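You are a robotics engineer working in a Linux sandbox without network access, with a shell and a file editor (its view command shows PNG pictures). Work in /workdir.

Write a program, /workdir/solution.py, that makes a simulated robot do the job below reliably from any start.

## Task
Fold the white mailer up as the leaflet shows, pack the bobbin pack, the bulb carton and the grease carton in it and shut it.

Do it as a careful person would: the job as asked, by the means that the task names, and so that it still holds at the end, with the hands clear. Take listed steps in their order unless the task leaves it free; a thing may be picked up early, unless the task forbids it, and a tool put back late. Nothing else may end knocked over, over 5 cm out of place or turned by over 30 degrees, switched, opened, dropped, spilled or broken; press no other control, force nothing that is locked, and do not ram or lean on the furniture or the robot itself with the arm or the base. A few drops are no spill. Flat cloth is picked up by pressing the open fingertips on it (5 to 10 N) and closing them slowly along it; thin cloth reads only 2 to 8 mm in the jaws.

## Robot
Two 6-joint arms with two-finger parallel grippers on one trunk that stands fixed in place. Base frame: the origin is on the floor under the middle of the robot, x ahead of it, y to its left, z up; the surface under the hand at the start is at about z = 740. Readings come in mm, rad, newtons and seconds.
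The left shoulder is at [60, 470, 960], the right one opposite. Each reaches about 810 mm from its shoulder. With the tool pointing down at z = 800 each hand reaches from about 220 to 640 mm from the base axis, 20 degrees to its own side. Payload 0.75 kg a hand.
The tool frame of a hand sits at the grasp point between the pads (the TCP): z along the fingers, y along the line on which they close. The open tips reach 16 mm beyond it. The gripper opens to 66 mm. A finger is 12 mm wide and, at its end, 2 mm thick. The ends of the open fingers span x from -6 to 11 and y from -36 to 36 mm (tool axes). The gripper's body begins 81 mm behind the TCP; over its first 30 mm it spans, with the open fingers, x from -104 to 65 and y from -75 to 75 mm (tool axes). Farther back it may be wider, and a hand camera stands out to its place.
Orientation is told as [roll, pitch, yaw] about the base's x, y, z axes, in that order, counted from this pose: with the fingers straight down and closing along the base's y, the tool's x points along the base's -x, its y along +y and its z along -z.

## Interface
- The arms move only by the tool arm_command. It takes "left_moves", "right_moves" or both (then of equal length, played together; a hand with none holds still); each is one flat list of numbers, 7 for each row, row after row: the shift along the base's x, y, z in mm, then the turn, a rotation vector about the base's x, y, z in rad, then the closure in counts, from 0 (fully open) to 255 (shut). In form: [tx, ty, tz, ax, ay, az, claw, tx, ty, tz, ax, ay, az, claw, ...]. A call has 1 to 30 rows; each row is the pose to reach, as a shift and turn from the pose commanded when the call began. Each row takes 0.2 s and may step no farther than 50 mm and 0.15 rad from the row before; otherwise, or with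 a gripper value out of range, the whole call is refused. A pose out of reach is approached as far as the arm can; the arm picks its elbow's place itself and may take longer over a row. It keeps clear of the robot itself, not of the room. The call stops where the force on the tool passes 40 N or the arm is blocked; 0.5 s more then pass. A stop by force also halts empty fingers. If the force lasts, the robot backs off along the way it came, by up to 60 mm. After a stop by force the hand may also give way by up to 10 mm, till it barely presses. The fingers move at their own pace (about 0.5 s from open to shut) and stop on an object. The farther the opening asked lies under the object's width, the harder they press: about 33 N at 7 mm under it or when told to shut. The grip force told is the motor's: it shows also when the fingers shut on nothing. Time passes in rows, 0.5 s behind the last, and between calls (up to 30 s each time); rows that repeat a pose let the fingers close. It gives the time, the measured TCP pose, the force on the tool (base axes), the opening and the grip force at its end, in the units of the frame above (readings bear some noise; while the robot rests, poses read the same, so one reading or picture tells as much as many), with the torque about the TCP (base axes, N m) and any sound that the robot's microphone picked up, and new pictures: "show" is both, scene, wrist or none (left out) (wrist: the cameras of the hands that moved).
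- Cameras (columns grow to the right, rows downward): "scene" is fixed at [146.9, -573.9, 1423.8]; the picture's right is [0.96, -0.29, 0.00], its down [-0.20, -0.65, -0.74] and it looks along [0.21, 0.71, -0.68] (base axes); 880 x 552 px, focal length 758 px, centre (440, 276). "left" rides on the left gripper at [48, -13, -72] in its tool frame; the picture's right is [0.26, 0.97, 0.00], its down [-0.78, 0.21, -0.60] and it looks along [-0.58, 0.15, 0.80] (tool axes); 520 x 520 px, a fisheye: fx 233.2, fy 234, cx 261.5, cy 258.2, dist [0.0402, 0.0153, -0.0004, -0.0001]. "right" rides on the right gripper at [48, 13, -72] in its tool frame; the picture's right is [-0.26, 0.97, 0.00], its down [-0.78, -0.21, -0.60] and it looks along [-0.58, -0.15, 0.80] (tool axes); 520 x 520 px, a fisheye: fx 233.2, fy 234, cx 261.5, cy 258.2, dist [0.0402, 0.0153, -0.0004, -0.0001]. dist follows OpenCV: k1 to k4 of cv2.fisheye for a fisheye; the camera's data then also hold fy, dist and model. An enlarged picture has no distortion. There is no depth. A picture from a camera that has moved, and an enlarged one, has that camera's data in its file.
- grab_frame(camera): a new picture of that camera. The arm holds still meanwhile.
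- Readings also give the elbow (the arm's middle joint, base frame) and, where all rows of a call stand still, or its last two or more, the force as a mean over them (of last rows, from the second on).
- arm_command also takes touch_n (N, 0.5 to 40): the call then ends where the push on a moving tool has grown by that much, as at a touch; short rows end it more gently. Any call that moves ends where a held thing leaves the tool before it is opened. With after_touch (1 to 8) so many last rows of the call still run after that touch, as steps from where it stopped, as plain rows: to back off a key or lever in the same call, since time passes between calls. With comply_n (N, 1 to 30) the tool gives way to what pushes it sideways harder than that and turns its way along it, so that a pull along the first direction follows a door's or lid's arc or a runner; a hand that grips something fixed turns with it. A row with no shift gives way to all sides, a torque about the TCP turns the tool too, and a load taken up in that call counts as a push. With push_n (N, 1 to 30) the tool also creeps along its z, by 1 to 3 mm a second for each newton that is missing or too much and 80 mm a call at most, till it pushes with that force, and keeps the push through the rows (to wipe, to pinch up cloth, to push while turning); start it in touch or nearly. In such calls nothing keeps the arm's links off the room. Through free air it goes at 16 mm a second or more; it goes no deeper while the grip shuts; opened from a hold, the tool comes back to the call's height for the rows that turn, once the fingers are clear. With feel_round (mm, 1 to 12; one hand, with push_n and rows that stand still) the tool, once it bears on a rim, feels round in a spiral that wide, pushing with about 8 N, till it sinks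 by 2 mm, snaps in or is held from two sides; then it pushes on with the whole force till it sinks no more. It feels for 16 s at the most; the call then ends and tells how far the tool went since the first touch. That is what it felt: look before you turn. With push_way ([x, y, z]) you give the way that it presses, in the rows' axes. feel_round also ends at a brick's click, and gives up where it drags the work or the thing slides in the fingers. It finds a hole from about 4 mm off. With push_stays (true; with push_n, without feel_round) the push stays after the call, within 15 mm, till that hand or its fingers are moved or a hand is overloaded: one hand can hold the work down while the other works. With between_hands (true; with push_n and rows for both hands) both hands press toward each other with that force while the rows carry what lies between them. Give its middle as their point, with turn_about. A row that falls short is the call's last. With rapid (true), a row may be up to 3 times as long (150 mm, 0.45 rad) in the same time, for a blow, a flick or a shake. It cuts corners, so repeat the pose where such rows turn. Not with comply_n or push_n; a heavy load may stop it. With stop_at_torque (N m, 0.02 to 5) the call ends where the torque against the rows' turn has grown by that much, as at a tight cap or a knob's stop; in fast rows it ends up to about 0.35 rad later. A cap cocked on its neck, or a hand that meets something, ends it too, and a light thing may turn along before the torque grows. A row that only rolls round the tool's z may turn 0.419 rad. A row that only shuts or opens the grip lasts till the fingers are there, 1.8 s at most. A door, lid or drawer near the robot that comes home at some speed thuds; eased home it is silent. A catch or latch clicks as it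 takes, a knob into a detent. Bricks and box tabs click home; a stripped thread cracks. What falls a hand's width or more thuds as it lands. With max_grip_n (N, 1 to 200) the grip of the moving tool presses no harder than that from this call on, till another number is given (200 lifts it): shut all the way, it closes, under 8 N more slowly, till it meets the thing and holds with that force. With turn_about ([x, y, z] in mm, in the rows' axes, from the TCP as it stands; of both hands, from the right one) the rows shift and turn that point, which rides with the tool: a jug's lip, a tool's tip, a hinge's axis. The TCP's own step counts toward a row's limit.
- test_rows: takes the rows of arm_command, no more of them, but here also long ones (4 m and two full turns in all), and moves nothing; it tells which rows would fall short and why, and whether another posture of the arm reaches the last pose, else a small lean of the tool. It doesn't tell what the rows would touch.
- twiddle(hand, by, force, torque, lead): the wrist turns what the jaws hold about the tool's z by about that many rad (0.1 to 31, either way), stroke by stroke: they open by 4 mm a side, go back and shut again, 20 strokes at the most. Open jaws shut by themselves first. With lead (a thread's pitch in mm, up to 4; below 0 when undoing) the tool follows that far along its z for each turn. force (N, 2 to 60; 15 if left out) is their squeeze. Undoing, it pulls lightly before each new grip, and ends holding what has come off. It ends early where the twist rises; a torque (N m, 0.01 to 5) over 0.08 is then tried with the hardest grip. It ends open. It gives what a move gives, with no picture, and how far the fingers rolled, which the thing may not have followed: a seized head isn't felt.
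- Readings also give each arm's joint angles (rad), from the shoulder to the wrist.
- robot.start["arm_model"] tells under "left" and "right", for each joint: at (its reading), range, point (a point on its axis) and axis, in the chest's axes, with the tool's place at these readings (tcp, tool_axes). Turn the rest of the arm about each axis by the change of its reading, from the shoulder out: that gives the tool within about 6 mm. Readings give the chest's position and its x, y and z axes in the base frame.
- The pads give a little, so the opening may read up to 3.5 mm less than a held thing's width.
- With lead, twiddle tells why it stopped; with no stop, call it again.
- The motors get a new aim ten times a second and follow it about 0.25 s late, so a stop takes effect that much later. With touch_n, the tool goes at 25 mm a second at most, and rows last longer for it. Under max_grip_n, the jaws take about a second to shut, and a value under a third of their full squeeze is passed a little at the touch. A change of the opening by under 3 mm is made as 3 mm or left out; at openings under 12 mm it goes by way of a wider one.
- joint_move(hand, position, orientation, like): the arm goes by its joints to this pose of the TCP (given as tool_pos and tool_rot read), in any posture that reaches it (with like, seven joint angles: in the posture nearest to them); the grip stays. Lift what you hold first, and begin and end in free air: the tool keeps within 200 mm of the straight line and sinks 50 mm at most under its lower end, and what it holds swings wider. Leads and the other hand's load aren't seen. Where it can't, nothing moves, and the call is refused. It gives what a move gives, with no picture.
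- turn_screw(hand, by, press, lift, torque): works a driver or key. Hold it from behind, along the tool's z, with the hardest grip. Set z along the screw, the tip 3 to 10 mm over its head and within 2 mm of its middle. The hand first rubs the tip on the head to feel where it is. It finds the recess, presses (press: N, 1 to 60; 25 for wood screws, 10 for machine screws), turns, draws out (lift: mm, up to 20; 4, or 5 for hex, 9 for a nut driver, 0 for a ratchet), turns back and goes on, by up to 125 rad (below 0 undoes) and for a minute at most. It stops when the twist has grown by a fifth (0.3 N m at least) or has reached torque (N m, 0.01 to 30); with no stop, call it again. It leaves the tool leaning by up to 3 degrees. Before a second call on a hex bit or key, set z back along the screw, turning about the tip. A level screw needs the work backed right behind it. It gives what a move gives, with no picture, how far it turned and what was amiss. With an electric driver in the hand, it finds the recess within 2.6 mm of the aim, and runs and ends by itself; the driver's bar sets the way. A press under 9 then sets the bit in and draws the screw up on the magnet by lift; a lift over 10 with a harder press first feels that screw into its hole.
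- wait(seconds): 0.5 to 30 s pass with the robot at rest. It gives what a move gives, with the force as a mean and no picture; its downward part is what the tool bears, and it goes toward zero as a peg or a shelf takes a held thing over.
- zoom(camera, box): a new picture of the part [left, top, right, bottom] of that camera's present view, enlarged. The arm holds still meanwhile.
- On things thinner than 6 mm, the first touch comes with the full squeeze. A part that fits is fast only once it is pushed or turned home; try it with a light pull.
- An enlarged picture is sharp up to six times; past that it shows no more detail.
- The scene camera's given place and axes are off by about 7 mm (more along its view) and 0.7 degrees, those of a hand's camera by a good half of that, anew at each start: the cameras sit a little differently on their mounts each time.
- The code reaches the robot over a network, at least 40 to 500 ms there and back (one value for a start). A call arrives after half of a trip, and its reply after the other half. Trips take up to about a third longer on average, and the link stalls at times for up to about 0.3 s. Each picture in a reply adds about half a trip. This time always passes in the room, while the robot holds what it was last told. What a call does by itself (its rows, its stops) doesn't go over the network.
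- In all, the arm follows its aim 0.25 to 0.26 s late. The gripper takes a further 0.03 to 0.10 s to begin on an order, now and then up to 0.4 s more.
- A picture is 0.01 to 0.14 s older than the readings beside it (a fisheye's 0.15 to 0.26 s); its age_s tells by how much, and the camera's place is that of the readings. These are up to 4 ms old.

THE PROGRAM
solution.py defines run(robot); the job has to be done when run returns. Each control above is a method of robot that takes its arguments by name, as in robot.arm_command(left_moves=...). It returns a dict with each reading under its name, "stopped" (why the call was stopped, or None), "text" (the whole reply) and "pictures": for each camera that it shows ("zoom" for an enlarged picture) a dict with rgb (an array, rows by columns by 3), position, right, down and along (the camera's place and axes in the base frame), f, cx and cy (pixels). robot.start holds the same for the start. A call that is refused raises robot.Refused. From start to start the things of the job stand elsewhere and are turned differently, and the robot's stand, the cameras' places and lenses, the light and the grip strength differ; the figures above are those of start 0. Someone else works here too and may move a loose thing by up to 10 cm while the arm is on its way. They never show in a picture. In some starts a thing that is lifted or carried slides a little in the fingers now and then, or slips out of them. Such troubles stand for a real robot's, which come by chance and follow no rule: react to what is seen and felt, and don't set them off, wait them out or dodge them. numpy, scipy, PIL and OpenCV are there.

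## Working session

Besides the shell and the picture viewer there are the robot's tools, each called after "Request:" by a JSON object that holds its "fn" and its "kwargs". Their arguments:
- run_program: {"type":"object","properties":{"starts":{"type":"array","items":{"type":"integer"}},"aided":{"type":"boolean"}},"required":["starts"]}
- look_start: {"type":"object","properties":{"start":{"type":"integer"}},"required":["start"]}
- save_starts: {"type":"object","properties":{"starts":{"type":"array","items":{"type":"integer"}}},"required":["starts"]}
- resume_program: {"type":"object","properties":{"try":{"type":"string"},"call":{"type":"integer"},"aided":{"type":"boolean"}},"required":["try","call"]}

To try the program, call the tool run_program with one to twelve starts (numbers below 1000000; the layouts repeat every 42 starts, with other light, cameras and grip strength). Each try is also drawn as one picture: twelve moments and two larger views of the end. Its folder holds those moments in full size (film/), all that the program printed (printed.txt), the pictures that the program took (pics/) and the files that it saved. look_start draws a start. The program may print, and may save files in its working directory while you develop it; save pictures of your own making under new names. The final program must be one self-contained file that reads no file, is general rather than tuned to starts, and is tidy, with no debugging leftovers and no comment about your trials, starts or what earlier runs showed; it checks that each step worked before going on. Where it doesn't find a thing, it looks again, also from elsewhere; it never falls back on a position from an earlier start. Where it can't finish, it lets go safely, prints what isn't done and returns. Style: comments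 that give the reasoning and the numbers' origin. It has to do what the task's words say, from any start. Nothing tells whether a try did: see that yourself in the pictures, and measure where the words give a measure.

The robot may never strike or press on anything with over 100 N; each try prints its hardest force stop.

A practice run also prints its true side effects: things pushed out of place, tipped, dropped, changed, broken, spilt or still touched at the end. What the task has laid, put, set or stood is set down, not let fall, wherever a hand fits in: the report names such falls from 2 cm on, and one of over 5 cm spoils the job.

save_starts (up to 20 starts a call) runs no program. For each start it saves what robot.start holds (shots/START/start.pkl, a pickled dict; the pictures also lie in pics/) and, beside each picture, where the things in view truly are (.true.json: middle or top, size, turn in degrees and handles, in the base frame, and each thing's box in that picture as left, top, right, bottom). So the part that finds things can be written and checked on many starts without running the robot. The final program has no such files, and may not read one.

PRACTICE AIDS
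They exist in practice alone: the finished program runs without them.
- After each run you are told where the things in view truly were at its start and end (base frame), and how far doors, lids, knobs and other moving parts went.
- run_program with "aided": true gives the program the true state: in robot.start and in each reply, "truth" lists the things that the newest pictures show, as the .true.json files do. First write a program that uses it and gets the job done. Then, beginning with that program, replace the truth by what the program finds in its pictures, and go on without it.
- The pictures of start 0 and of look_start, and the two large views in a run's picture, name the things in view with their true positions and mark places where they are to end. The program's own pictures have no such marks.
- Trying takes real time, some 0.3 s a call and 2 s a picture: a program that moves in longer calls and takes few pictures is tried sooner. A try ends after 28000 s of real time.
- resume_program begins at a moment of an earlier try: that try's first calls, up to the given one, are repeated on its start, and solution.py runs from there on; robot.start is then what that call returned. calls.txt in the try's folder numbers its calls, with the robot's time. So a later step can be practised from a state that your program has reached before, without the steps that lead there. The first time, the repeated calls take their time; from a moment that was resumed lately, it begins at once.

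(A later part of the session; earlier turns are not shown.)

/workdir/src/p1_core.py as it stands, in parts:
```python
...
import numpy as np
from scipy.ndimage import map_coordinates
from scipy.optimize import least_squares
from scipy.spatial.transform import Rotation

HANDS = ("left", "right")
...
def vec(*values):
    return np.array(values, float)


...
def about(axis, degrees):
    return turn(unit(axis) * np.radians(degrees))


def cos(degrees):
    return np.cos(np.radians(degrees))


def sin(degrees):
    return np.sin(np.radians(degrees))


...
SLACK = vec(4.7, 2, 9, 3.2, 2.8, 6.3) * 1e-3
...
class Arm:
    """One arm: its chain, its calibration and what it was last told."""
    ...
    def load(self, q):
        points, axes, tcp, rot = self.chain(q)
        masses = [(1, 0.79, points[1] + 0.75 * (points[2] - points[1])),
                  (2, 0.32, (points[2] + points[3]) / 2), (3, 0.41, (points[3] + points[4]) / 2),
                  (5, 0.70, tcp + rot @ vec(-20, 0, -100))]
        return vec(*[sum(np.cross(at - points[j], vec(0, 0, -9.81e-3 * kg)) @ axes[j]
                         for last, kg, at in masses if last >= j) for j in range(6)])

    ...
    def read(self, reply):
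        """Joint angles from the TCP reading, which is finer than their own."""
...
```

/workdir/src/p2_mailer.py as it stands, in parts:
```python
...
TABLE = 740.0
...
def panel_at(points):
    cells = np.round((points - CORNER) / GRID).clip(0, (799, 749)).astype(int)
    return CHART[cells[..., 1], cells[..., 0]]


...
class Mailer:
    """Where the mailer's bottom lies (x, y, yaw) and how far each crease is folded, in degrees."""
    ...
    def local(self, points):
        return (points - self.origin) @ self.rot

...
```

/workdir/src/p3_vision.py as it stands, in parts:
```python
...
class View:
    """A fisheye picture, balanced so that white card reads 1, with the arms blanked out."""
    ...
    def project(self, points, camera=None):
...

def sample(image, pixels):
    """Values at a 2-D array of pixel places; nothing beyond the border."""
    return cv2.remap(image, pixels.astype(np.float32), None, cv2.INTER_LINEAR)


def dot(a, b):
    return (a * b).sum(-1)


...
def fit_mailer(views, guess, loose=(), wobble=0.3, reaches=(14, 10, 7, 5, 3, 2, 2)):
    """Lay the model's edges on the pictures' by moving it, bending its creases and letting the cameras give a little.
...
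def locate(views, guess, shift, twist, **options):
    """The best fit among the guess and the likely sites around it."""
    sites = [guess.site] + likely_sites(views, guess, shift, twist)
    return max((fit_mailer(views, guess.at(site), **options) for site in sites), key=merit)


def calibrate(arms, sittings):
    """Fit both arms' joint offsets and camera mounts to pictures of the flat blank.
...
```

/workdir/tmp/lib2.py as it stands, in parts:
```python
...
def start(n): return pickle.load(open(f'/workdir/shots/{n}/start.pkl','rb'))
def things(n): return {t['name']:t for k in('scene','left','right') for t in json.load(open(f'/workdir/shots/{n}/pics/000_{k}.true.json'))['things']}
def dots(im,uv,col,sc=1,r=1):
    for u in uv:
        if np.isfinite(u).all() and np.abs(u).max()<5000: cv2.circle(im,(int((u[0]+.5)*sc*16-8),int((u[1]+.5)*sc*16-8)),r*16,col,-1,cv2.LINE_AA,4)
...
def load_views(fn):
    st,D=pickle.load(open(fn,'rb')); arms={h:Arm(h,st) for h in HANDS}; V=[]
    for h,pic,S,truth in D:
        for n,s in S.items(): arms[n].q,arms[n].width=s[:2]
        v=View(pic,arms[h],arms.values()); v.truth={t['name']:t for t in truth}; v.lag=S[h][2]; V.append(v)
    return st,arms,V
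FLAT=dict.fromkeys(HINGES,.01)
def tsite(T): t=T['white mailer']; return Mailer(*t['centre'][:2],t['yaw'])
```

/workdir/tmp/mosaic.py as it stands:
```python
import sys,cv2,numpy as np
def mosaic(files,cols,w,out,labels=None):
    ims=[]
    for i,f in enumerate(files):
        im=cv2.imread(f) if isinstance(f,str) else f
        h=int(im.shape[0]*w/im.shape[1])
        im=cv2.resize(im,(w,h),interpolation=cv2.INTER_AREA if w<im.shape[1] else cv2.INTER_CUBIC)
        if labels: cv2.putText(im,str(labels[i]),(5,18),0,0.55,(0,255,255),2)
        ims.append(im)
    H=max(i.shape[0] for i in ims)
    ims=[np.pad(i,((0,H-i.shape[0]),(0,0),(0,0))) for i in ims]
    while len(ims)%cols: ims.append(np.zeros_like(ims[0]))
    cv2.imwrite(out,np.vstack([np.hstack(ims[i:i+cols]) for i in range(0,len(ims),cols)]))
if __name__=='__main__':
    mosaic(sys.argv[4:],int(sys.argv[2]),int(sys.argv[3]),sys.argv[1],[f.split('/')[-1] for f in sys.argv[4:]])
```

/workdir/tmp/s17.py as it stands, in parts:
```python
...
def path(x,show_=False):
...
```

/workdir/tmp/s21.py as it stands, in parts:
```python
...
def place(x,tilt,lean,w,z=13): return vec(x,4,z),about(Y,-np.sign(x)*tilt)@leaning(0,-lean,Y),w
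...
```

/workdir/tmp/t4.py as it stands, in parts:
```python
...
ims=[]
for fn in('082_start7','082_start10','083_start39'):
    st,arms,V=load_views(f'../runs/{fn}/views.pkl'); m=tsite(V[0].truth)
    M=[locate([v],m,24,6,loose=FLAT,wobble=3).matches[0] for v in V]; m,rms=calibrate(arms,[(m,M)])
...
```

View /workdir/tmp/m.png

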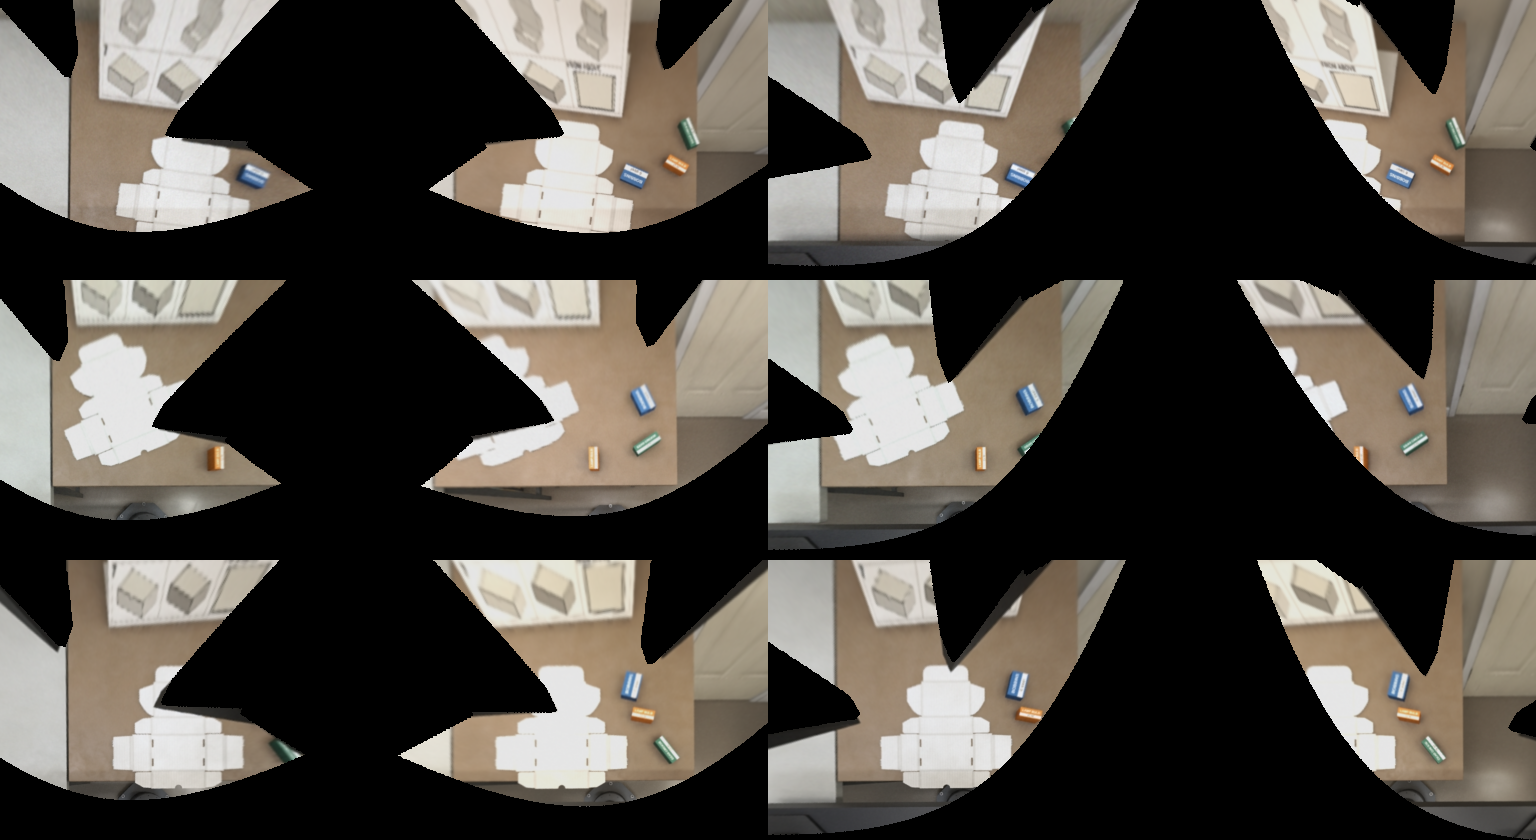

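```bash
cd /workdir/tmp; cat > t5.py <<'E'
from lib2 import *
# cache: start views with cameras refined on the blank (truth site), for testing the table map
out={}
for n in range(46):
    st=start(n); arms={h:Arm(h,st) for h in HANDS}; V=[View(st['pictures'][h],arms[h],arms.values()) for h in HANDS]; T=things(n); m=tsite(T)
    M=[]
    for v in V:
        f=locate([v],m,36,6,loose=FLAT,wobble=3)
        if f.hits.sum()>max(40,.5*f.tries.sum()): M+=f.matches
    m,rms=calibrate(arms,[(m,M)]); out[n]=({h:(a.offsets,a.mount) for h,a in arms.items()},m.site,len(M),rms)
pickle.dump(out,open('startcal.pkl','wb')); print([(n,o[2],round(o[3],1)) for n,o in out.items() if o[2]<2 or o[3]>.8])
E
time python3 t5.py
cat >> lib2.py <<'E'
def start_views(n):
    st=start(n); arms={h:Arm(h,st) for h in HANDS}; c=pickle.load(open('/workdir/tmp/startcal.pkl','rb'))[n]
    for h in HANDS: arms[h].offsets,arms[h].mount=c[0][h]
    return arms,[View(st['pictures'][h],arms[h],arms.values()) for h in HANDS],Mailer(*c[1])
E
cat > t6.py <<'E'
from lib2 import *
ims=[]
xs=np.arange(840,100,-4.); ys=np.arange(560,-440,-4.); P=np.stack([*np.meshgrid(xs,ys,indexing='ij'),np.full((len(xs),len(ys)),740.)],-1)
for n in range(42):
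    arms,V,m=start_views(n); v=V[1]; uv=v.project(P); c=sample(v.rgb,uv)+.01; o=sample(v.open,uv)>0
    a=np.log(c[...,0]/c[...,2]); b=np.log(c[...,0]/c[...,1])
    ims.append(cv2.applyColorMap(((a+b)*o*330).clip(0,255).astype('u1'),cv2.COLORMAP_TURBO))
mosaic(ims,7,250,'m.png',list(range(42)))
E
python3 t6.py
```

```text
[(28, 1, np.float64(0.3)), (37, 1, np.float64(0.3))]
real	1m10.980s
user	1m10.563s
sys	0m0.421s
```

View /workdir/tmp/m.png

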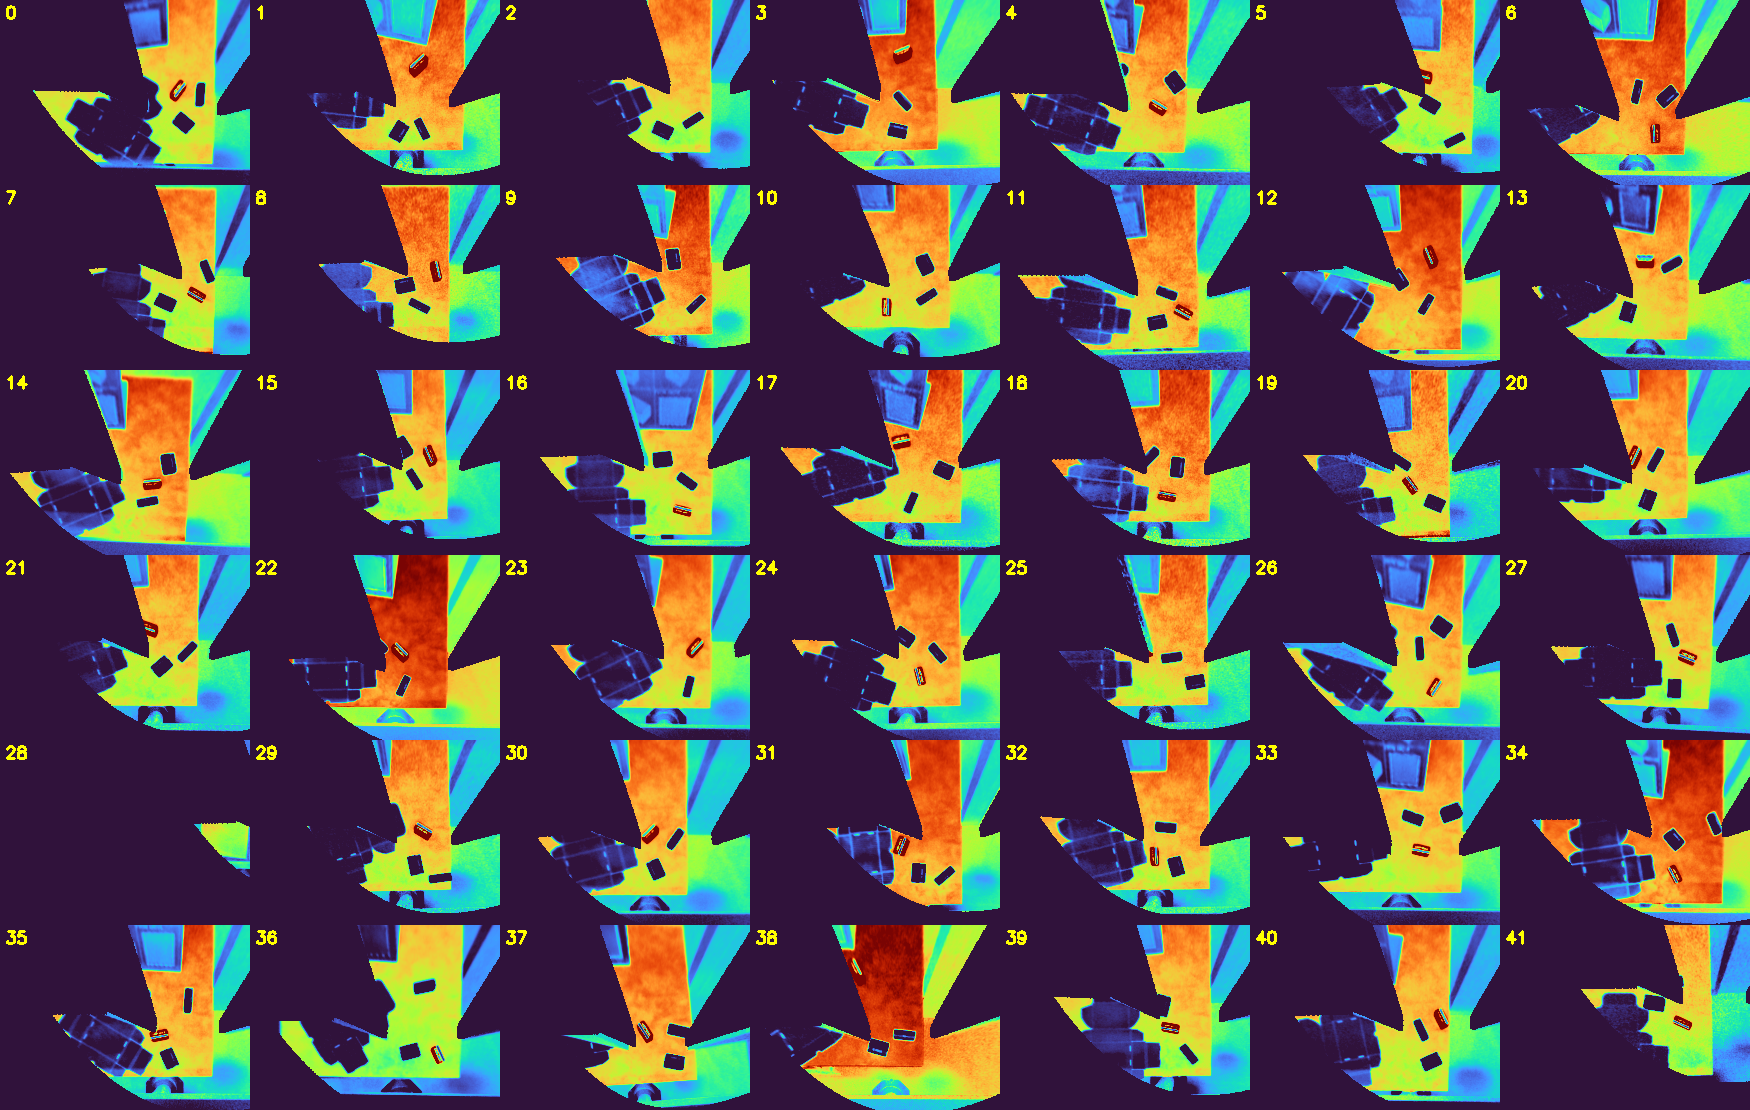

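```bash
cd /workdir; cat > src/p4_room.py <<'E'


# ---------------------------------------------------------------- the table and the cartons

CELL = 4
GROUND = np.stack(np.meshgrid(np.arange(120, 900, CELL), np.arange(-480, 620, CELL), TABLE, indexing="ij"), -1)[:, :, 0]
SLAB = (181, 838)                # the robot's own plate reaches this far forward and this high
BOARD = (35, 330)                # the leaflet leans back by so many degrees and is so tall


class Table:
    """The table's front and right edges and the foot of the leaflet, from views of the whole top."""

    def __init__(self, views, mailer):
        covered = cv2.dilate((panel_at(mailer.local(GROUND)[..., :2]) >= 0).astype(np.uint8), np.ones((7, 7)))
        charts = []
        for view in views:
            pixels = view.project(GROUND)
            red, green, blue = np.moveaxis(sample(view.rgb, pixels) + 0.01, 2, 0)
            seen = (sample(view.open, pixels) > 0) & (covered == 0)
            charts.append(np.where(seen, np.log(red * red / (green * blue)), np.nan))
        # The top's redness is above 0.4; floor and walls lie at least 0.12 lower, white paper 0.3 lower.
        charts, xs, ys = np.array(charts), GROUND[:, 0, 0], GROUND[0, :, 1]
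        self.right = self.edge(charts[:, (xs > mailer.site[0] - 50) & (xs < 700)].swapaxes(1, 2), ys, mailer.site[1])
        self.front = self.edge(charts[:, :, (ys > self.right + 15) & (ys < 350)], xs, mailer.site[0])
        self.find_leaflet(charts)

    @staticmethod
    def edge(charts, places, start):
        """Going down the charts' rows from `start`: the first that is table on one side only."""
        inner, outer = charts[:, 4:], charts[:, :-4]
        asked = (inner > 0.3) & np.isfinite(outer)
        share = ((inner - outer > 0.06) & asked).sum((0, 2)) / np.maximum(asked.sum((0, 2)), 40)
        rows = np.flatnonzero((share > 0.6) & (places[2:-2] < start))
        return places[2:-2][rows[rows > rows[-1] - 5]].mean() if len(rows) else places[0]

    def find_leaflet(self, charts):
        """Its foot is the longest straight border with table before it and paper behind it."""
        near, far = charts[:, :-4], charts[:, 4:]
        border = GROUND[2:-2][((near > 0.3) & (near < 1) & (far < near - 0.22) & (far > -0.15)).any(0)]
        border = border[border[:, 1] > self.right]
        votes = []
        for yaw in range(-45, 46):
            counts = np.convolve(np.histogram(border @ about(Z, yaw)[:, 0], np.arange(0, 1200, 4))[0], np.ones(3), "same")
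            votes.append((counts.max(), yaw, 4 * counts.argmax() + 2))
        count, yaw, far = max(votes)
        self.board = np.zeros((0, 3))
        self.foot = None
        if count > 100:                  # three cells deep and over 130 mm long
            back, along, _ = about(Z, yaw).T
            ends = np.percentile(border[np.abs(border @ back - far) < 6] @ along, (1, 99)) + (-8, 8)
            self.foot = back, along, far, ends
            self.board = np.array([back * (far + up * sin(BOARD[0])) + along * s + Z * (TABLE + up * cos(BOARD[0]))
                                   for s in np.arange(*ends, 10) for up in range(0, BOARD[1], 10)])

    def before_leaflet(self, points):
        """How far points on the table are from the leaflet and the stand behind it."""
        if self.foot is None:
            return np.full(points.shape[:-1], 1000.0)
        back, along, far, ends = self.foot
        return np.maximum(far - points @ back, np.maximum(ends[0] - points @ along, points @ along - ends[1]))

    def margin(self, points):
        """How far points on the table are from its edges and from the leaflet."""
        return np.minimum(self.before_leaflet(points),
                          np.minimum(points[..., 0] - max(self.front, SLAB[0]), points[..., 1] - self.right))


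# name: (width, length, height), and the test for its print in a balanced picture
CARTONS = {
    "bobbin pack": ((48, 70, 17), lambda r, g, b: (b > 1.25 * r) & (b > 1.08 * g)),
    "grease carton": ((28, 80, 20), lambda r, g, b: (g > 1.12 * r) & (g > 1.02 * b)),
    "bulb carton": ((26, 62, 26), lambda r, g, b: (r > 2.2 * b) & (r > 1.35 * g)),
}
CUBE = np.array([(x, y, z) for x in (-0.5, 0.5) for y in (-0.5, 0.5) for z in (0, 1)])
COMPASS = np.array([(cos(a), sin(a)) for a in range(0, 360, 15)])


class Carton(namedtuple("Carton", "name x y yaw size floor", defaults=[TABLE])):
    """A carton as it lies; `size` is its extent across (the way of `yaw`), along and up."""

    def world(self, points):
        return points * self.size @ about(Z, self.yaw).T + (self.x, self.y, self.floor)

    def cloud(self):
        steps = [np.linspace(0, 1, 2 + int(length / 7)) for length in self.size]
        return self.world(np.stack(np.meshgrid(*steps), -1).reshape(-1, 3) - (0.5, 0.5, 0))


def patches(view, name):
    """The patches in a carton's colour, as arrays of pixels, the largest first."""
    mask = CARTONS[name][1](*np.moveaxis(view.rgb, 2, 0)) & (view.rgb.max(2) > 0.12) & (view.open > 0)
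    mask = cv2.morphologyEx(mask.astype(np.uint8), cv2.MORPH_OPEN, np.ones((2, 2)), anchor=(0, 0)) & mask
    count, labels = cv2.connectedComponents(cv2.dilate(mask, np.ones((13, 13))))      # joins across the white label
    found = [np.argwhere((labels == k) & (mask > 0))[:, ::-1].astype(float) for k in range(1, count)]
    return sorted((patch for patch in found if len(patch) > 25), key=len, reverse=True)


def fit_carton(views, name, floor=TABLE):
    """Lay a carton's outline round its coloured patch in each view. Gives it with the misfit in mm, or None."""
    size, spots = CARTONS[name][0], []
    for view in views:
        for patch in patches(view, name)[:3]:
            middle = view.on_plane(patch.mean(0), floor + size[2] / 2)
            scale = view.picture["f"] / np.linalg.norm(middle - view.camera()[0])      # pixels per mm
            if 150 < middle[0] < 850 and 0.15 < len(patch) / scale ** 2 / (size[0] * size[1]) < 3:
                rim = patch[(patch @ COMPASS.T).argmax(0)]
                whole = sample(view.open, (rim + 3 * COMPASS)[None])[0] > 0            # not cut off by a hand
                spots.append((view, view.camera(), middle, scale, dot(rim, COMPASS) + 0.3, whole))
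                break
    if not spots:
        return None
    middle = max(spots, key=lambda spot: (spot[5].all(), spot[3]))[2]
    spots = [spot for spot in spots if np.linalg.norm(spot[2] - middle) < 50]

    def misses(place, lying):
        corners, out = Carton(name, *place, lying, floor).world(CUBE), []
        for view, camera, _, scale, reach, whole in spots:
            miss = ((view.project(corners, camera) @ COMPASS.T).max(0) - reach) / scale
            out.append(np.where(whole, miss, np.minimum(miss, 0)))
        return np.concatenate(out)

    fits = []
    # A carton that has fallen may lie on another face; its broad face is the likeliest.
    for odds, order in ((1, (0, 1, 2)), (2.5, (2, 1, 0)), (2.5, (2, 0, 1))):
        lying = vec(*size)[list(order)]
        yaw = min(range(0, 180, 15), key=lambda yaw: np.var(misses((*middle[:2], yaw), lying)))
        fit = least_squares(misses, (*middle[:2], yaw), args=(lying,), loss="soft_l1", ftol=1e-3)
        fits.append((odds * (fit.cost + 10), Carton(name, *fit.x, lying, floor), np.abs(fit.fun).mean()))
    _, carton, misfit = min(fits, key=lambda fit: fit[0])
    return carton, misfit if any(spot[5].all() for spot in spots) else 9
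E
python3 - <<'E'
s=open('src/p3_vision.py').read()
s=s.replace('''

def sample(image''','''
    def on_plane(self, pixel, height):
        """The point at that height which a pixel shows."""
        p, (place, axes) = self.picture, self.camera()
        flat = (pixel - (p["cx"], p["cy"])) / (p["f"], p["fy"])
        angle = radius = np.linalg.norm(flat) + 1e-9
        for _ in range(6):
            angle = radius / np.polyval([*p["dist"][::-1], 1], angle ** 2)
        ray = axes @ (*flat * np.sin(angle) / radius, np.cos(angle))
        return place + ray * (height - place[2]) / min(ray[2], -0.01)


def sample(image''',1)
open('src/p3_vision.py','w').write(s)
E
cd tmp; cat > t7.py <<'E'
from lib2 import *
import warnings
for n in range(46):
    arms,V,m=start_views(n); T=things(n); t=Table(V,m); off=m.site-tsite(T).site; s=f"{n} E{t.front:.0f} R{t.right:.0f} "+(f"L{t.foot[2]:.0f},{np.degrees(np.arctan2(t.foot[0][1],t.foot[0][0])):.0f},{t.foot[3][0]:.0f},{t.foot[3][1]:.0f}" if t.foot else 'none')
    for name in CARTONS:
        f=fit_carton(V,name); c=T.get(name)
        if f and c: k,e=f; s+=f" |{k.x-c['centre'][0]:.0f} {k.y-c['centre'][1]:.0f} {(k.yaw-c['yaw']+90)%180-90:.0f} e{e:.1f}"+('' if tuple(k.size)==CARTONS[name][0] else ' MODE')
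        else: s+=' |-'
    print(s)
E
time python3 t7.py
```

```text
0 E188 R-296 L646,7,-193,239 |2 -12 -1 e3.6 |2 -20 -14 e5.4 |-
1 E240 R-296 L678,-9,-46,387 |7 -1 1 e5.0 |6 -3 2 e1.9 |12 -1 -1 e10.2
2 E234 R-284 L690,4,60,344 |-1 3 -1 e2.8 |-6 1 -4 e5.3 |-3 -7 6 e9.0
3 E238 R-184 L706,2,-89,340 |2 -10 -5 e3.3 |5 -6 4 e5.9 |-2 -3 4 e5.3
4 E232 R-184 L610,-11,136,567 |-4 -2 -1 e3.8 |7 -1 10 e9.0 |-9 5 -18 e7.8
5 E228 R-332 L650,-5,-147,282 |-10 -3 1 e9.0 |-10 5 2 e5.3 |-32 -10 71 e9.0
6 E224 R-180 L682,-2,-32,396 |-10 2 2 e3.4 |-14 1 -1 e4.7 |-11 6 -2 e1.7
7 E120 R-298 L550,-9,87,416 |5 -11 0 e3.4 |4 -14 -2 e5.2 |2 -13 2 e1.8
8 E120 R-236 L838,0,-219,39 |3 -1 1 e4.3 |1 -5 0 e3.6 |5 -2 -3 e2.9
9 E240 R-286 L638,-10,-6,431 |6 1 -0 e4.2 |6 -4 0 e6.5 |-
10 E272 R-236 L738,-4,31,463 |-16 -8 -1 e6.2 |-12 -5 1 e3.9 |-12 0 -2 e6.8
11 E188 R-228 L630,7,-106,322 |3 1 2 e5.1 |1 4 11 e5.8 |4 1 3 e2.6
12 E184 R-284 L654,3,-80,352 |-2 0 1 e7.5 |1 5 3 e6.1 |-1 -1 -1 e3.7
13 E228 R-194 L638,-12,79,505 |-6 -7 -1 e6.1 |-11 -15 6 e4.4 |-10 -13 -4 e5.8
14 E156 R-194 L602,-3,88,520 |-19 -14 -3 e7.1 |-14 -6 6 e5.8 |-20 -10 -19 e6.7
15 E242 R-224 L670,-2,-66,364 |4 -7 -82 e9.0 |4 1 2 e2.9 |5 5 -1 e2.6
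16 E184 R-288 L606,-2,-187,240 |-3 -6 0 e6.5 |-4 -10 6 e3.7 |-
17 E232 R-288 L610,-16,51,485 |-12 -2 17 e7.4 |-3 -3 -7 e4.8 |-7 -6 8 e9.5
18 E236 R-276 L694,3,-118,312 |1 3 0 e4.2 |3 3 1 e9.0 |-6 5 -5 e5.3
19 E172 R-236 L590,6,-153,280 |6 -3 2 e2.2 |4 1 3 e2.4 |2 -2 9 e3.6
20 E242 R-188 L726,5,-59,372 |12 -1 -0 e2.3 |15 -1 -1 e4.1 |11 6 -9 e4.9
21 E238 R-230 L714,4,-87,343 |3 3 -3 e3.3 |2 1 -4 e4.4 |3 5 1 e9.0
22 E230 R-228 L662,-9,89,522 |-7 -6 -0 e9.0 |-1 9 -2 e6.7 |-8 1 -2 e5.3
23 E230 R-284 L642,-9,41,474 |- |-8 0 -2 e7.7 |-3 1 10 e9.0
24 E232 R-282 L690,8,-115,315 |1 6 3 e9.0 |-1 -0 4 e4.0 |-0 -6 42 e9.0
25 E238 R-268 L690,-4,-32,401 |5 9 3 e4.0 |2 7 1 e6.0 |-
26 E232 R-286 L638,-11,-15,416 |1 -4 -3 e3.8 |2 -4 -6 e3.4 |-5 0 3 e9.0
27 E232 R-288 L666,-4,-79,351 |-3 5 -2 e3.6 |-1 -10 -10 e5.0 |-20 4 4 e10.7
28 E238 R-426 L726,4,218,506 |6 4 1 e6.3 |-0 2 -8 e9.0 |-
29 E236 R-236 L698,-2,20,457 |5 -6 4 e5.4 |2 -12 -7 e4.4 |8 -4 -1 e3.7
30 E222 R-188 L698,3,-0,440 |-13 -5 -3 e3.9 |-14 -6 -4 e13.8 |-19 -7 11 e5.8
31 E176 R-280 L662,7,-166,266 |-2 2 2 e5.7 |1 3 -6 e5.2 |-3 4 2 e8.2
32 E242 R-276 L718,0,-108,321 |9 5 1 e3.4 |7 5 4 e5.7 |7 7 0 e6.3
33 E232 R-288 L646,-5,-80,349 |-10 -10 -2 e5.3 |-4 -8 5 e3.8 |-12 -5 -20 e5.9
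34 E188 R-332 L614,-8,-7,426 |2 2 3 e7.9 |2 -3 -4 e5.4 |0 1 2 e5.1
35 E236 R-292 L658,-2,-141,284 |0 -4 -0 e5.8 |6 -6 1 e4.5 |1 -4 -2 e6.0
36 E232 R-284 L690,-4,18,447 |-3 4 2 e4.5 |-3 -5 8 e4.0 |-6 10 -17 e10.8
37 E206 R-198 L722,4,90,383 |-17 8 3 e4.3 |-1 -11 -3 e9.0 |-2 -1 -4 e12.1
38 E272 R-132 L734,-3,180,611 |-3 8 -0 e9.0 |-3 4 1 e3.6 |-3 9 7 e9.0
39 E236 R-284 L718,5,-159,272 |-1 9 84 e11.0 |-0 5 3 e5.4 |1 1 1 e2.3
40 E180 R-236 L594,-10,81,516 |-9 -0 -2 e4.7 |-10 3 9 e6.4 |-8 -1 -4 e3.9
41 E228 R-288 L674,9,-50,288 |1 5 1 e4.0 |- |3 -4 0 e3.7
42 E188 R-292 L646,7,-119,247 |-2 -2 -1 e3.0 |0 -12 -12 e3.1 |-0 -6 -4 e2.2
43 E246 R-298 L686,-12,-13,247 |11 -5 0 e2.5 |12 -6 0 e1.9 |17 -6 -2 e3.6
44 E226 R-288 L682,3,-8,349 |-10 -3 -1 e2.0 |-12 -4 -5 e5.2 |-
45 E250 R-188 L710,2,-93,335 |12 -12 -1 e2.8 |6 -11 3 e4.9 |8 -7 5 e3.5
real	0m18.791s
user	0m17.113s
sys	0m0.555s
```

```bash
cd /workdir; sed -i 's/(far < near - 0.22) \& (far > -0.15)/(far < 0.4 * near) \& (far > -0.15)/' src/p4_room.py; cd tmp; cat > t8.py <<'E'
from lib2 import *
ims=[]
for fn in('082_start7','082_start10','083_start39'):
    st,arms,V=load_views(f'../runs/{fn}/views.pkl'); m=tsite(V[0].truth); T={k:t for v in V for k,t in v.truth.items()}
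    M=[locate([v],m,24,6,loose=FLAT,wobble=3).matches[0] for v in V]; m,rms=calibrate(arms,[(m,M)]); m0=tsite(T)
    t=Table(V[:4],m); print(fn,t.front,t.right,t.foot[2:])
    for name in CARTONS:
        c=T[name]; ref=m.world(m0.local(vec(*c['centre']))); s=name[:4]
        for vs in [V[:4]]+[[v] for v in V[4:]]:
            f=fit_carton(vs,name)
            if f and f[1]<9:
                k,e=f; s+=f" |{k.x-ref[0]:.0f} {k.y-ref[1]:.0f} {(k.yaw-c['yaw']+90)%180-90:.0f} e{e:.1f}"+('' if tuple(k.size)==CARTONS[name][0] else ' MODE')
                v=vs[0]
                if len(vs)==1 and len(ims)<60 and v.arm.name=='right':
                    uv=v.project(k.world(CUBE)); u0=(uv.mean(0)-45).clip(0,429).astype(int); im=(v.rgb[:,:,::-1]*230).clip(0,255).astype('u1'); P=patches(v,name)[0].astype(int)
                    im2=im.copy(); im2[P[:,1],P[:,0]]=(255,0,255); im=np.hstack([cv2.resize(i[u0[1]:u0[1]+90,u0[0]:u0[0]+90],None,fx=2,fy=2) for i in(im,im2)]); dots(im,uv-u0,(0,0,255),2); ims.append(im)
        print(s)
mosaic(ims[::max(1,len(ims)//12)][:12],4,360,'m.png')
E
time python3 t8.py
```

```text
082_start7 178.0 -288.0 (np.int64(550), array([  8.4, 441.1]))
bobb |-1 -2 -0 e6.1 |-1 -1 12 e5.0 |1 -2 9 e5.9 |-2 -10 3 e3.9 |-1 -4 29 e4.8 |0 -8 4 e3.5 |2 1 12 e5.7 |5 2 -0 e4.9
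grea |0 -3 -1 e5.7 |-4 7 40 e4.4 |-2 -8 26 e2.6 |-5 4 -19 e4.0 |3 -2 -34 e4.6 |2 -7 26 e2.9
bulb |2 -0 -0 e1.7 |-0 8 11 e4.6 |-0 -10 7 e3.3 |2 -1 17 e3.6 |4 -8 6 e3.3 |6 -1 4 e2.9
082_start10 278.0 -228.0 (np.int64(770), array([-25.5, 414.6]))
bobb |-0 1 -2 e6.2 |0 -12 -6 e6.0 |-6 0 31 e5.0 |0 4 -5 e5.2 |1 1 0 e5.0
grea |-3 -1 -2 e3.4 |-2 -12 -8 e3.9 |-3 1 -17 e3.1 |-1 2 -18 e3.2
bulb |-2 1 -2 e5.0 |-2 6 21 e2.9 |-0 5 20 e3.6 |1 5 7 e3.2 |2 2 1 e3.5 |3 9 -7 e6.9
083_start39 238.0 -280.0 (np.int64(722), array([-146.8,  282.4]))
bobb |2 -0 2 e5.4 |4 -2 -4 e3.8 |0 -1 -7 e3.0 |4 -5 -15 e3.6 |4 -4 -14 e3.4 |7 -1 -2 e5.0 |2 -0 -1 e2.5 |2 0 0 e2.5
grea |-4 -1 5 e4.5 |-1 -1 13 e3.5 |-2 -3 23 e4.5 |-4 0 5 e3.0
bulb |-1 -2 -0 e2.3 |1 -4 4 e3.7 |1 -3 8 e3.3 |-1 1 1 e1.6 |-0 -0 3 e3.4
real	0m59.490s
user	0m55.667s
sys	0m1.025s
```

View /workdir/tmp/m.png

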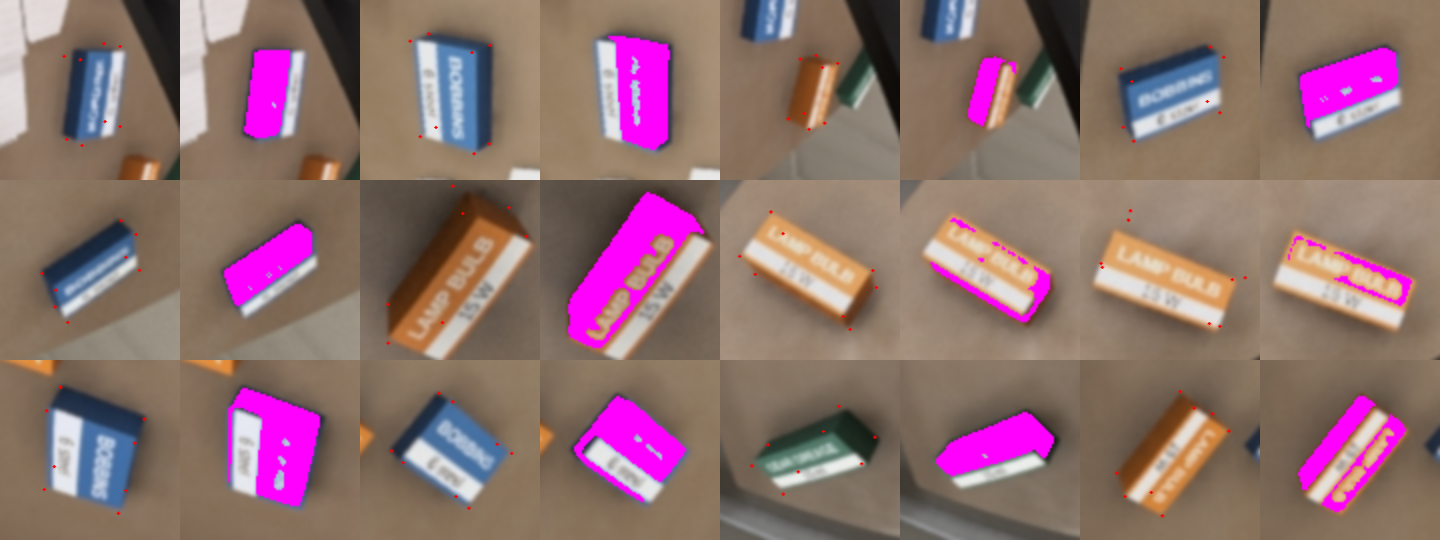

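```bash
cd /workdir; python3 - <<'E'
s=open('src/p4_room.py').read()
s=s[:s.index("def patches(")]+'''def printed(view, name):
    return CARTONS[name][1](*np.moveaxis(view.rgb, 2, 0)) & (view.rgb.max(2) > 0.12) & (view.open > 0)


def spot_carton(view, name, floor):
    """A carton's rough place in one view, and a cut-out that tells how much each pixel speaks for it."""
    size, own = CARTONS[name][0], printed(view, name)
    count, labels, stats, middles = cv2.connectedComponentsWithStats(cv2.dilate(own.astype(np.uint8), np.ones((7, 7))))
    areas = np.bincount(labels[own], minlength=count)
    for k in np.argsort(-areas)[:3]:
        middle = view.on_plane(middles[k], floor + size[2] / 2)
        scale = view.picture["f"] / np.linalg.norm(middle - view.camera()[0])      # pixels per mm
        if 150 < middle[0] < 850 and areas[k] > max(25, 0.12 * size[0] * size[1] * scale ** 2):
            break
    else:
        return None
    low, high = (np.clip(middles[k] + way * 85 * scale, 0, 520).astype(int) for way in (-1, 1))
    cut = np.s_[low[1]:high[1], low[0]:high[0]]
    rgb, shown = view.rgb[cut] + 0.01, view.open[cut] > 0
    tint = np.log(rgb[..., ::2] / rgb[..., 1:2])
    tan = shown & (view.kind[cut] < 0) & ~own[cut]
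    score = np.where((view.hue[cut] < 0.07) & (rgb[..., 1] > 0.55), 0.6, 0)          # the label
    if tan.any():
        score[np.linalg.norm(tint - np.median(tint[tan], axis=0), axis=2) < 0.12] = -1      # the table, lit or shaded
    for other in CARTONS:
        score[printed(view, other)[cut]] = 1 if other == name else -1
    return Spot(view, view.camera(), middle, scale, low, (score * shown).astype(np.float32), shown)


def fit_carton(views, name, floor=TABLE):
    """Lay a carton's outline over its pixels in each view. Gives it, and how well it fits (1 at best), or None."""
    spots = [spot for spot in (spot_carton(view, name, floor) for view in views) if spot]
    if not spots:
        return None
    middle = max(spots, key=lambda spot: (spot.score == 1).sum()).middle
    spots = [spot for spot in spots if np.linalg.norm(spot.middle - middle) < 50]

    def covered(place, lying):
        """The score and the area inside the outline, in square mm."""
        corners, total = Carton(name, *place, lying, floor).world(CUBE), np.zeros(2)
        for spot in spots:
            inside = np.zeros(spot.score.shape, np.uint8)
            hull = cv2.convexHull(((spot.view.project(corners, spot.camera) - spot.corner) * 16).astype(np.int32))
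            cv2.fillConvexPoly(inside, hull, 255, cv2.LINE_AA, 4)
            total += vec(np.vdot(inside, spot.score), inside.sum()) / 255 / spot.scale ** 2
        return total

    fits = []
    # A carton that has fallen may lie on another face; its broad face is the likeliest.
    for odds, order in ((1, (0, 1, 2)), (0.88, (2, 1, 0)), (0.88, (2, 0, 1))):
        lying = vec(*CARTONS[name][0])[list(order)]
        place = max(((middle[0] + dx, middle[1] + dy, yaw) for dx, dy in [(0, 0), *(7 * COMPASS)]
                     for yaw in range(0, 180, 15)), key=lambda place: covered(place, lying)[0])
        simplex = place + np.vstack([np.zeros(3), np.diag([4, 4, 8])])
        fit = minimize(lambda place: -covered(place, lying)[0], place, method="Nelder-Mead",
                       options={"initial_simplex": simplex, "xatol": 0.3, "fatol": 3})
        fits.append((-odds * fit.fun, Carton(name, *fit.x, lying, floor), -fit.fun / covered(fit.x, lying)[1]))
    return max(fits, key=lambda fit: fit[0])[1:]
'''
s=s.replace("(r > 2.2 * b) & (r > 1.35 * g)","r * r > 2.8 * g * b").replace("range(0, 360, 15)])","range(0, 360, 60)])\nSpot = namedtuple(\"Spot\", \"view camera middle scale corner score shown\")")
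open('src/p4_room.py','w').write(s)
s=open('src/p1_core.py').read()
s=s.replace("from scipy.ndimage import map_coordinates\n","").replace("import least_squares\n","import least_squares, minimize\nfrom scipy.spatial import cKDTree\n")
open('src/p1_core.py','w').write(s)
s=open('tmp/t8.py').read()
s=s.replace("if f and f[1]<9:","if f and f[1]>.45:").replace("e{e:.1f}","e{e*10:.0f}").replace("; P=patches(v,name)[0].astype(int)","; sp=spot_carton(v,name,740)").replace("im2=im.copy(); im2[P[:,1],P[:,0]]=(255,0,255);","im2=im.copy(); im2[sp.corner[1]:,sp.corner[0]:][:sp.score.shape[0],:sp.score.shape[1]]=(sp.score[...,None]*120+125);")
s=s.replace("    M=[locate([v],m,24,6,loose=FLAT,wobble=3).matches[0] for v in V]; m,rms=calibrate(arms,[(m,M)]); m0","    m=calibrated(fn,arms,V); m0")
open('tmp/t8.py','w').write(s)
open('tmp/lib2.py','a').write('''
import os
def calibrated(fn,arms,V):
    c=f'/workdir/runs/{fn}/cal.pkl'
    if not os.path.exists(c):
        m=tsite(V[0].truth); M=[locate([v],m,24,6,loose=FLAT,wobble=3).matches[0] for v in V]; m,rms=calibrate(arms,[(m,M)]); pickle.dump(({h:(a.offsets,a.mount) for h,a in arms.items()},m.site),open(c,'wb'))
    d,s=pickle.load(open(c,'rb'))
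    for h in HANDS: arms[h].offsets,arms[h].mount=d[h]
    return Mailer(*s)
''')
E
cd tmp; time python3 t8.py
```

```text
082_start7 178.0 -288.0 (np.int64(550), array([  8.4, 441.1]))
bobb |1 0 -1 e7 |0 0 2 e7 |1 1 -1 e8 |-1 1 -2 e8 |-1 -8 1 e8 |-1 -0 -2 e6 |2 -0 -1 e7 |0 -8 1 e8 |-1 1 -1 e8 |4 -0 -0 e8 |-0 0 -1 e8 |4 2 -1 e8 |-1 1 -1 e7
grea |2 -0 0 e5 |4 -8 -1 e7 |1 -12 6 e7 |-0 -5 -0 e5 |1 -6 1 e7 |6 -9 -2 e7 |4 -16 4 e8
bulb |2 1 -0 e5 |3 -8 2 e5 |6 -1 -3 e5 |-1 2 -0 e6
082_start10 278.0 -228.0 (np.int64(770), array([-25.5, 414.6]))
bobb |-2 1 -0 e7 |-1 -7 -0 e7 |-6 -4 2 e7 |-1 3 0 e7 |-1 3 -0 e8 |-2 4 1 e7
grea |-1 1 0 e6 |-1 -12 -6 e6 |-5 -6 -10 e6 |-5 -6 -10 e6 |-0 2 0 e7
bulb |2 2 1 e5
083_start39 238.0 -280.0 (np.int64(722), array([-146.8,  282.4]))
bobb |0 -1 0 e7 |-0 1 -0 e7 |-1 -0 -1 e8 |2 -2 -1 e8 |4 -2 1 e7 |3 1 -1 e7 |0 -1 -0 e7 |0 -2 2 e6 |-12 -7 -87 e5 |0 1 0 e8 |-0 0 1 e8
grea |-1 0 0 e7 |-3 -2 4 e7 |-0 -1 8 e7 |1 1 -0 e6 |-3 0 2 e7
bulb |-1 0 1 e5 |-0 1 -0 e5 |-1 0 0 e5
real	1m10.167s
user	1m7.044s
sys	0m0.723s
```

View /workdir/tmp/m.png

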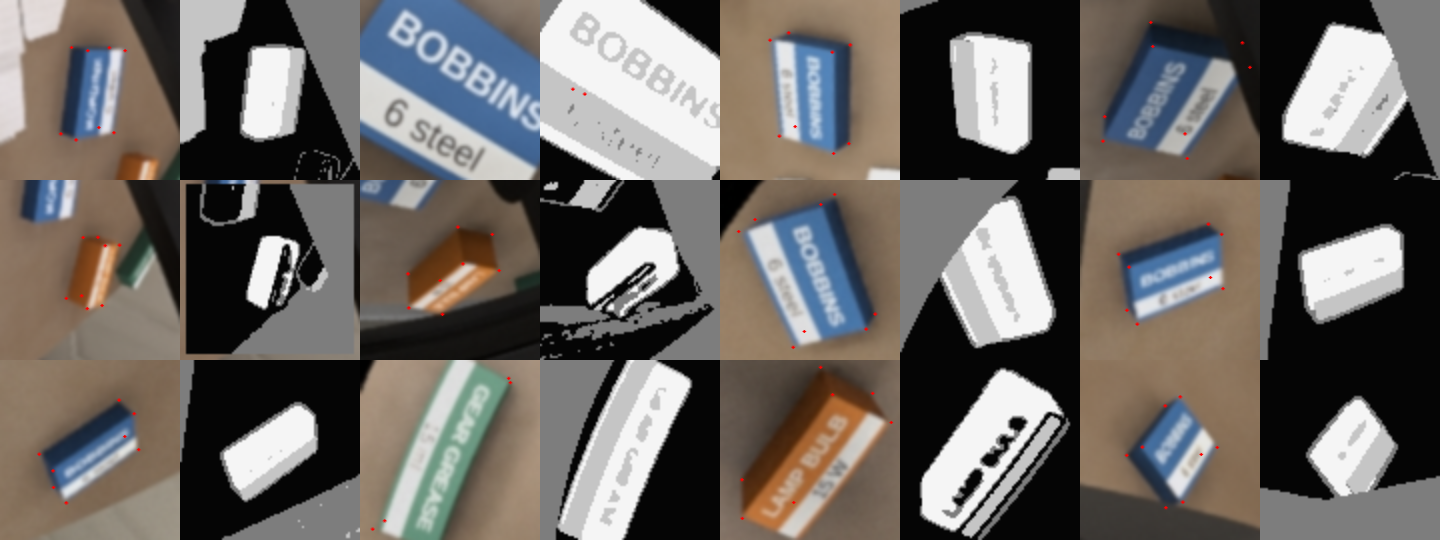

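```bash
cd /workdir/tmp; cat > t3.py <<'E'
from lib2 import *
S=[]
for fn in('082_start7','082_start10','083_start39'):
    st,arms,V=load_views(f'../runs/{fn}/views.pkl'); m0=tsite(V[0].truth); m=calibrated(fn,arms,V)
    M=[fit_mailer([v],m,FLAT,1).matches[0] for v in V]; M=[x for x in M if len(x[1])>50]
    for x in M: x[0].tq=x[0].arm.load(x[0].q)
    S.append((arms,m0,M))
spread = np.tile(np.r_[np.radians([2, 1.5, 1.5, 4, 4, 4]), 3,3,7, np.radians([0.4] * 3)], 2)
def fit(arms,m0,M,foc,cen,dis,flex,back,link=0):
    sp=np.r_[spread,[30,30,10],np.array([1,3,3,10,10,10])*1e-3*flex+1e-9,np.full(6,5e-3*back+1e-9),np.tile(np.array([.02*foc,3*cen,3*cen,.02*dis])+1e-9,2),np.full(6,5*link+1e-9)]
    def f(u):
        v=u*sp; m=Mailer(*m0.site+v[24:27]); out=[u]
        for view,P,U,A in M:
            k=HANDS.index(view.arm.name); own=v[12*k:][:12]; o=own[:6]+v[27:33]*view.tq+v[33:39]*np.clip(view.lag/SLACK,-1,1); L=v[39+4*k:][:4]
            p,R=view.arm.camera(view.q,o,own[6:]); d=view.project(m.world(P),(p+v[47+3*k:][:3],R))-260
            out.append(dot(260+L[1:3]+d*(1+L[0]+L[3]*dot(d,d)[:,None]/233**2)-U,A)*.3)
        return np.concatenate(out)
    r=least_squares(f,np.zeros(len(sp)),ftol=1e-5); v=r.x*sp
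    print(foc,cen,dis,flex,back,link,'rms %.2f'%(np.sqrt(np.mean(r.fun[len(sp):]**2))/.3),'site',v[24:27],'lens',v[39:47]*np.tile([100,1,1,100],2),'mount',v[6:9],v[18:21],v[47:]if link else '')
    return v
for a,m,M in S:
    for o in((0,0,0,0,0),(1,0,0,0,0),(1,1,0,0,0),(1,1,1,0,0),(1,1,1,1,1),(1,1,1,1,1,1)): v=fit(a,m,M,*o)
E
time python3 t3.py
```

```text
0 0 0 0 0 0 rms 0.77 site [ 6.7 -3.  -0.7] lens [0. 0. 0. 0. 0. 0. 0. 0.] mount [ 3.4 -1.5 12.4] [-0.3  0.9 -2.9] 
1 0 0 0 0 0 rms 0.75 site [ 6.8 -2.9 -0.7] lens [1.  0.  0.  0.  0.4 0.  0.  0. ] mount [ 3.7 -0.8  9.7] [-0.4  1.2 -3.9] 
1 1 0 0 0 0 rms 0.75 site [ 6.8 -2.9 -0.7] lens [ 1.  -0.6  0.4 -0.   0.5 -0.2  1.   0. ] mount [ 3.6 -0.7  9.6] [-0.5  1.5 -4.1] 
1 1 1 0 0 0 rms 0.75 site [ 6.8 -2.8 -0.7] lens [ 1.1 -0.5  0.5 -0.1  0.6 -0.4  1.3 -0.2] mount [ 3.6 -0.7  9.7] [-0.5  1.4 -3.9] 
1 1 1 1 1 0 rms 0.59 site [ 6.3 -3.1 -0.7] lens [ 0.6 -1.2  0.4 -0.1  0.3 -0.4  1.  -0.3] mount [ 3.2 -2.4 12.1] [-0.6  0.5 -1.4] 
1 1 1 1 1 1 rms 0.57 site [ 5.8 -3.7 -0.7] lens [ 0.9 -1.   0.6 -0.1  0.2 -0.6  0.6 -0.3] mount [ 3.5 -2.4 11.8] [-0.7  0.9 -1.9] [-0.1 -0.6  2.  -0.   0.7 -3.1]
0 0 0 0 0 0 rms 0.53 site [-2.8  1.7  0.7] lens [0. 0. 0. 0. 0. 0. 0. 0.] mount [2.1 0.1 4.7] [ 1.5 -0.2  1.1] 
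1 0 0 0 0 0 rms 0.52 site [-2.6  2.   0.7] lens [0.5 0.  0.  0.  0.7 0.  0.  0. ] mount [2.1 0.2 3.5] [ 1.2  0.1 -1. ] 
1 1 0 0 0 0 rms 0.52 site [-2.6  2.   0.7] lens [ 0.5 -1.2  0.6  0.   0.7 -1.  -0.4  0. ] mount [1.8 0.5 3.4] [ 1.  -0.1 -0.7] 
1 1 1 0 0 0 rms 0.50 site [-2.3  2.5  0.7] lens [ 0.5 -0.7  1.4 -0.6  1.2 -1.  -0.3 -0.5] mount [1.9 0.6 4.5] [ 1.  -0.7 -1.1] 
1 1 1 1 1 0 rms 0.47 site [-2.4  2.8  0.7] lens [ 0.4 -0.7  1.5 -0.6  1.  -0.8 -0.  -0.3] mount [1.8 0.3 4.8] [ 1.1 -0.3 -0.5] 
1 1 1 1 1 1 rms 0.43 site [-0.8  2.3  0.8] lens [ 0.5 -1.3  1.7 -0.7  0.5 -0.9 -1.1 -0.2] mount [1.5 0.9 4.4] [ 1.2 -0.1 -0.6] [ 0.4 -4.1 -0.9 -0.4  4.1  1.4]
0 0 0 0 0 0 rms 0.52 site [3.4 2.6 0.4] lens [0. 0. 0. 0. 0. 0. 0. 0.] mount [-3.9  3.7 -0.6] [ 3.6 -1.5  7.9] 
1 0 0 0 0 0 rms 0.51 site [3.5 2.6 0.4] lens [ 0.5  0.   0.   0.  -0.3  0.   0.   0. ] mount [-3.7  4.  -2.1] [ 3.7 -1.7  8.7] 
1 1 0 0 0 0 rms 0.50 site [3.4 2.5 0.4] lens [ 0.5 -0.9  0.4 -0.  -0.3 -1.4 -1.   0. ] mount [-4.   4.2 -2.2] [ 3.3 -2.   8.8] 
1 1 1 0 0 0 rms 0.50 site [3.4 2.5 0.4] lens [ 0.6 -0.8  0.6 -0.2 -0.2 -1.5 -0.8 -0.2] mount [-3.9  4.2 -2.2] [ 3.3 -2.   8.9] 
1 1 1 1 1 0 rms 0.45 site [2.4 2.4 0.5] lens [ 0.6  0.1  0.8 -0.2 -0.3 -1.6 -0.8 -0.2] mount [-3.4  3.9 -2.1] [ 3.3 -1.9  9. ] 
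1 1 1 1 1 1 rms 0.44 site [1.9 2.8 0.5] lens [ 0.4 -0.1  0.5 -0.1 -0.3 -1.5 -0.6 -0.2] mount [-3.5  3.4 -1.4] [ 3.6 -2.4  9.9] [-0.4  1.3 -0.1  0.3 -1.3  2.3]
real	0m54.793s
user	0m59.454s
sys	0m1.257s
```

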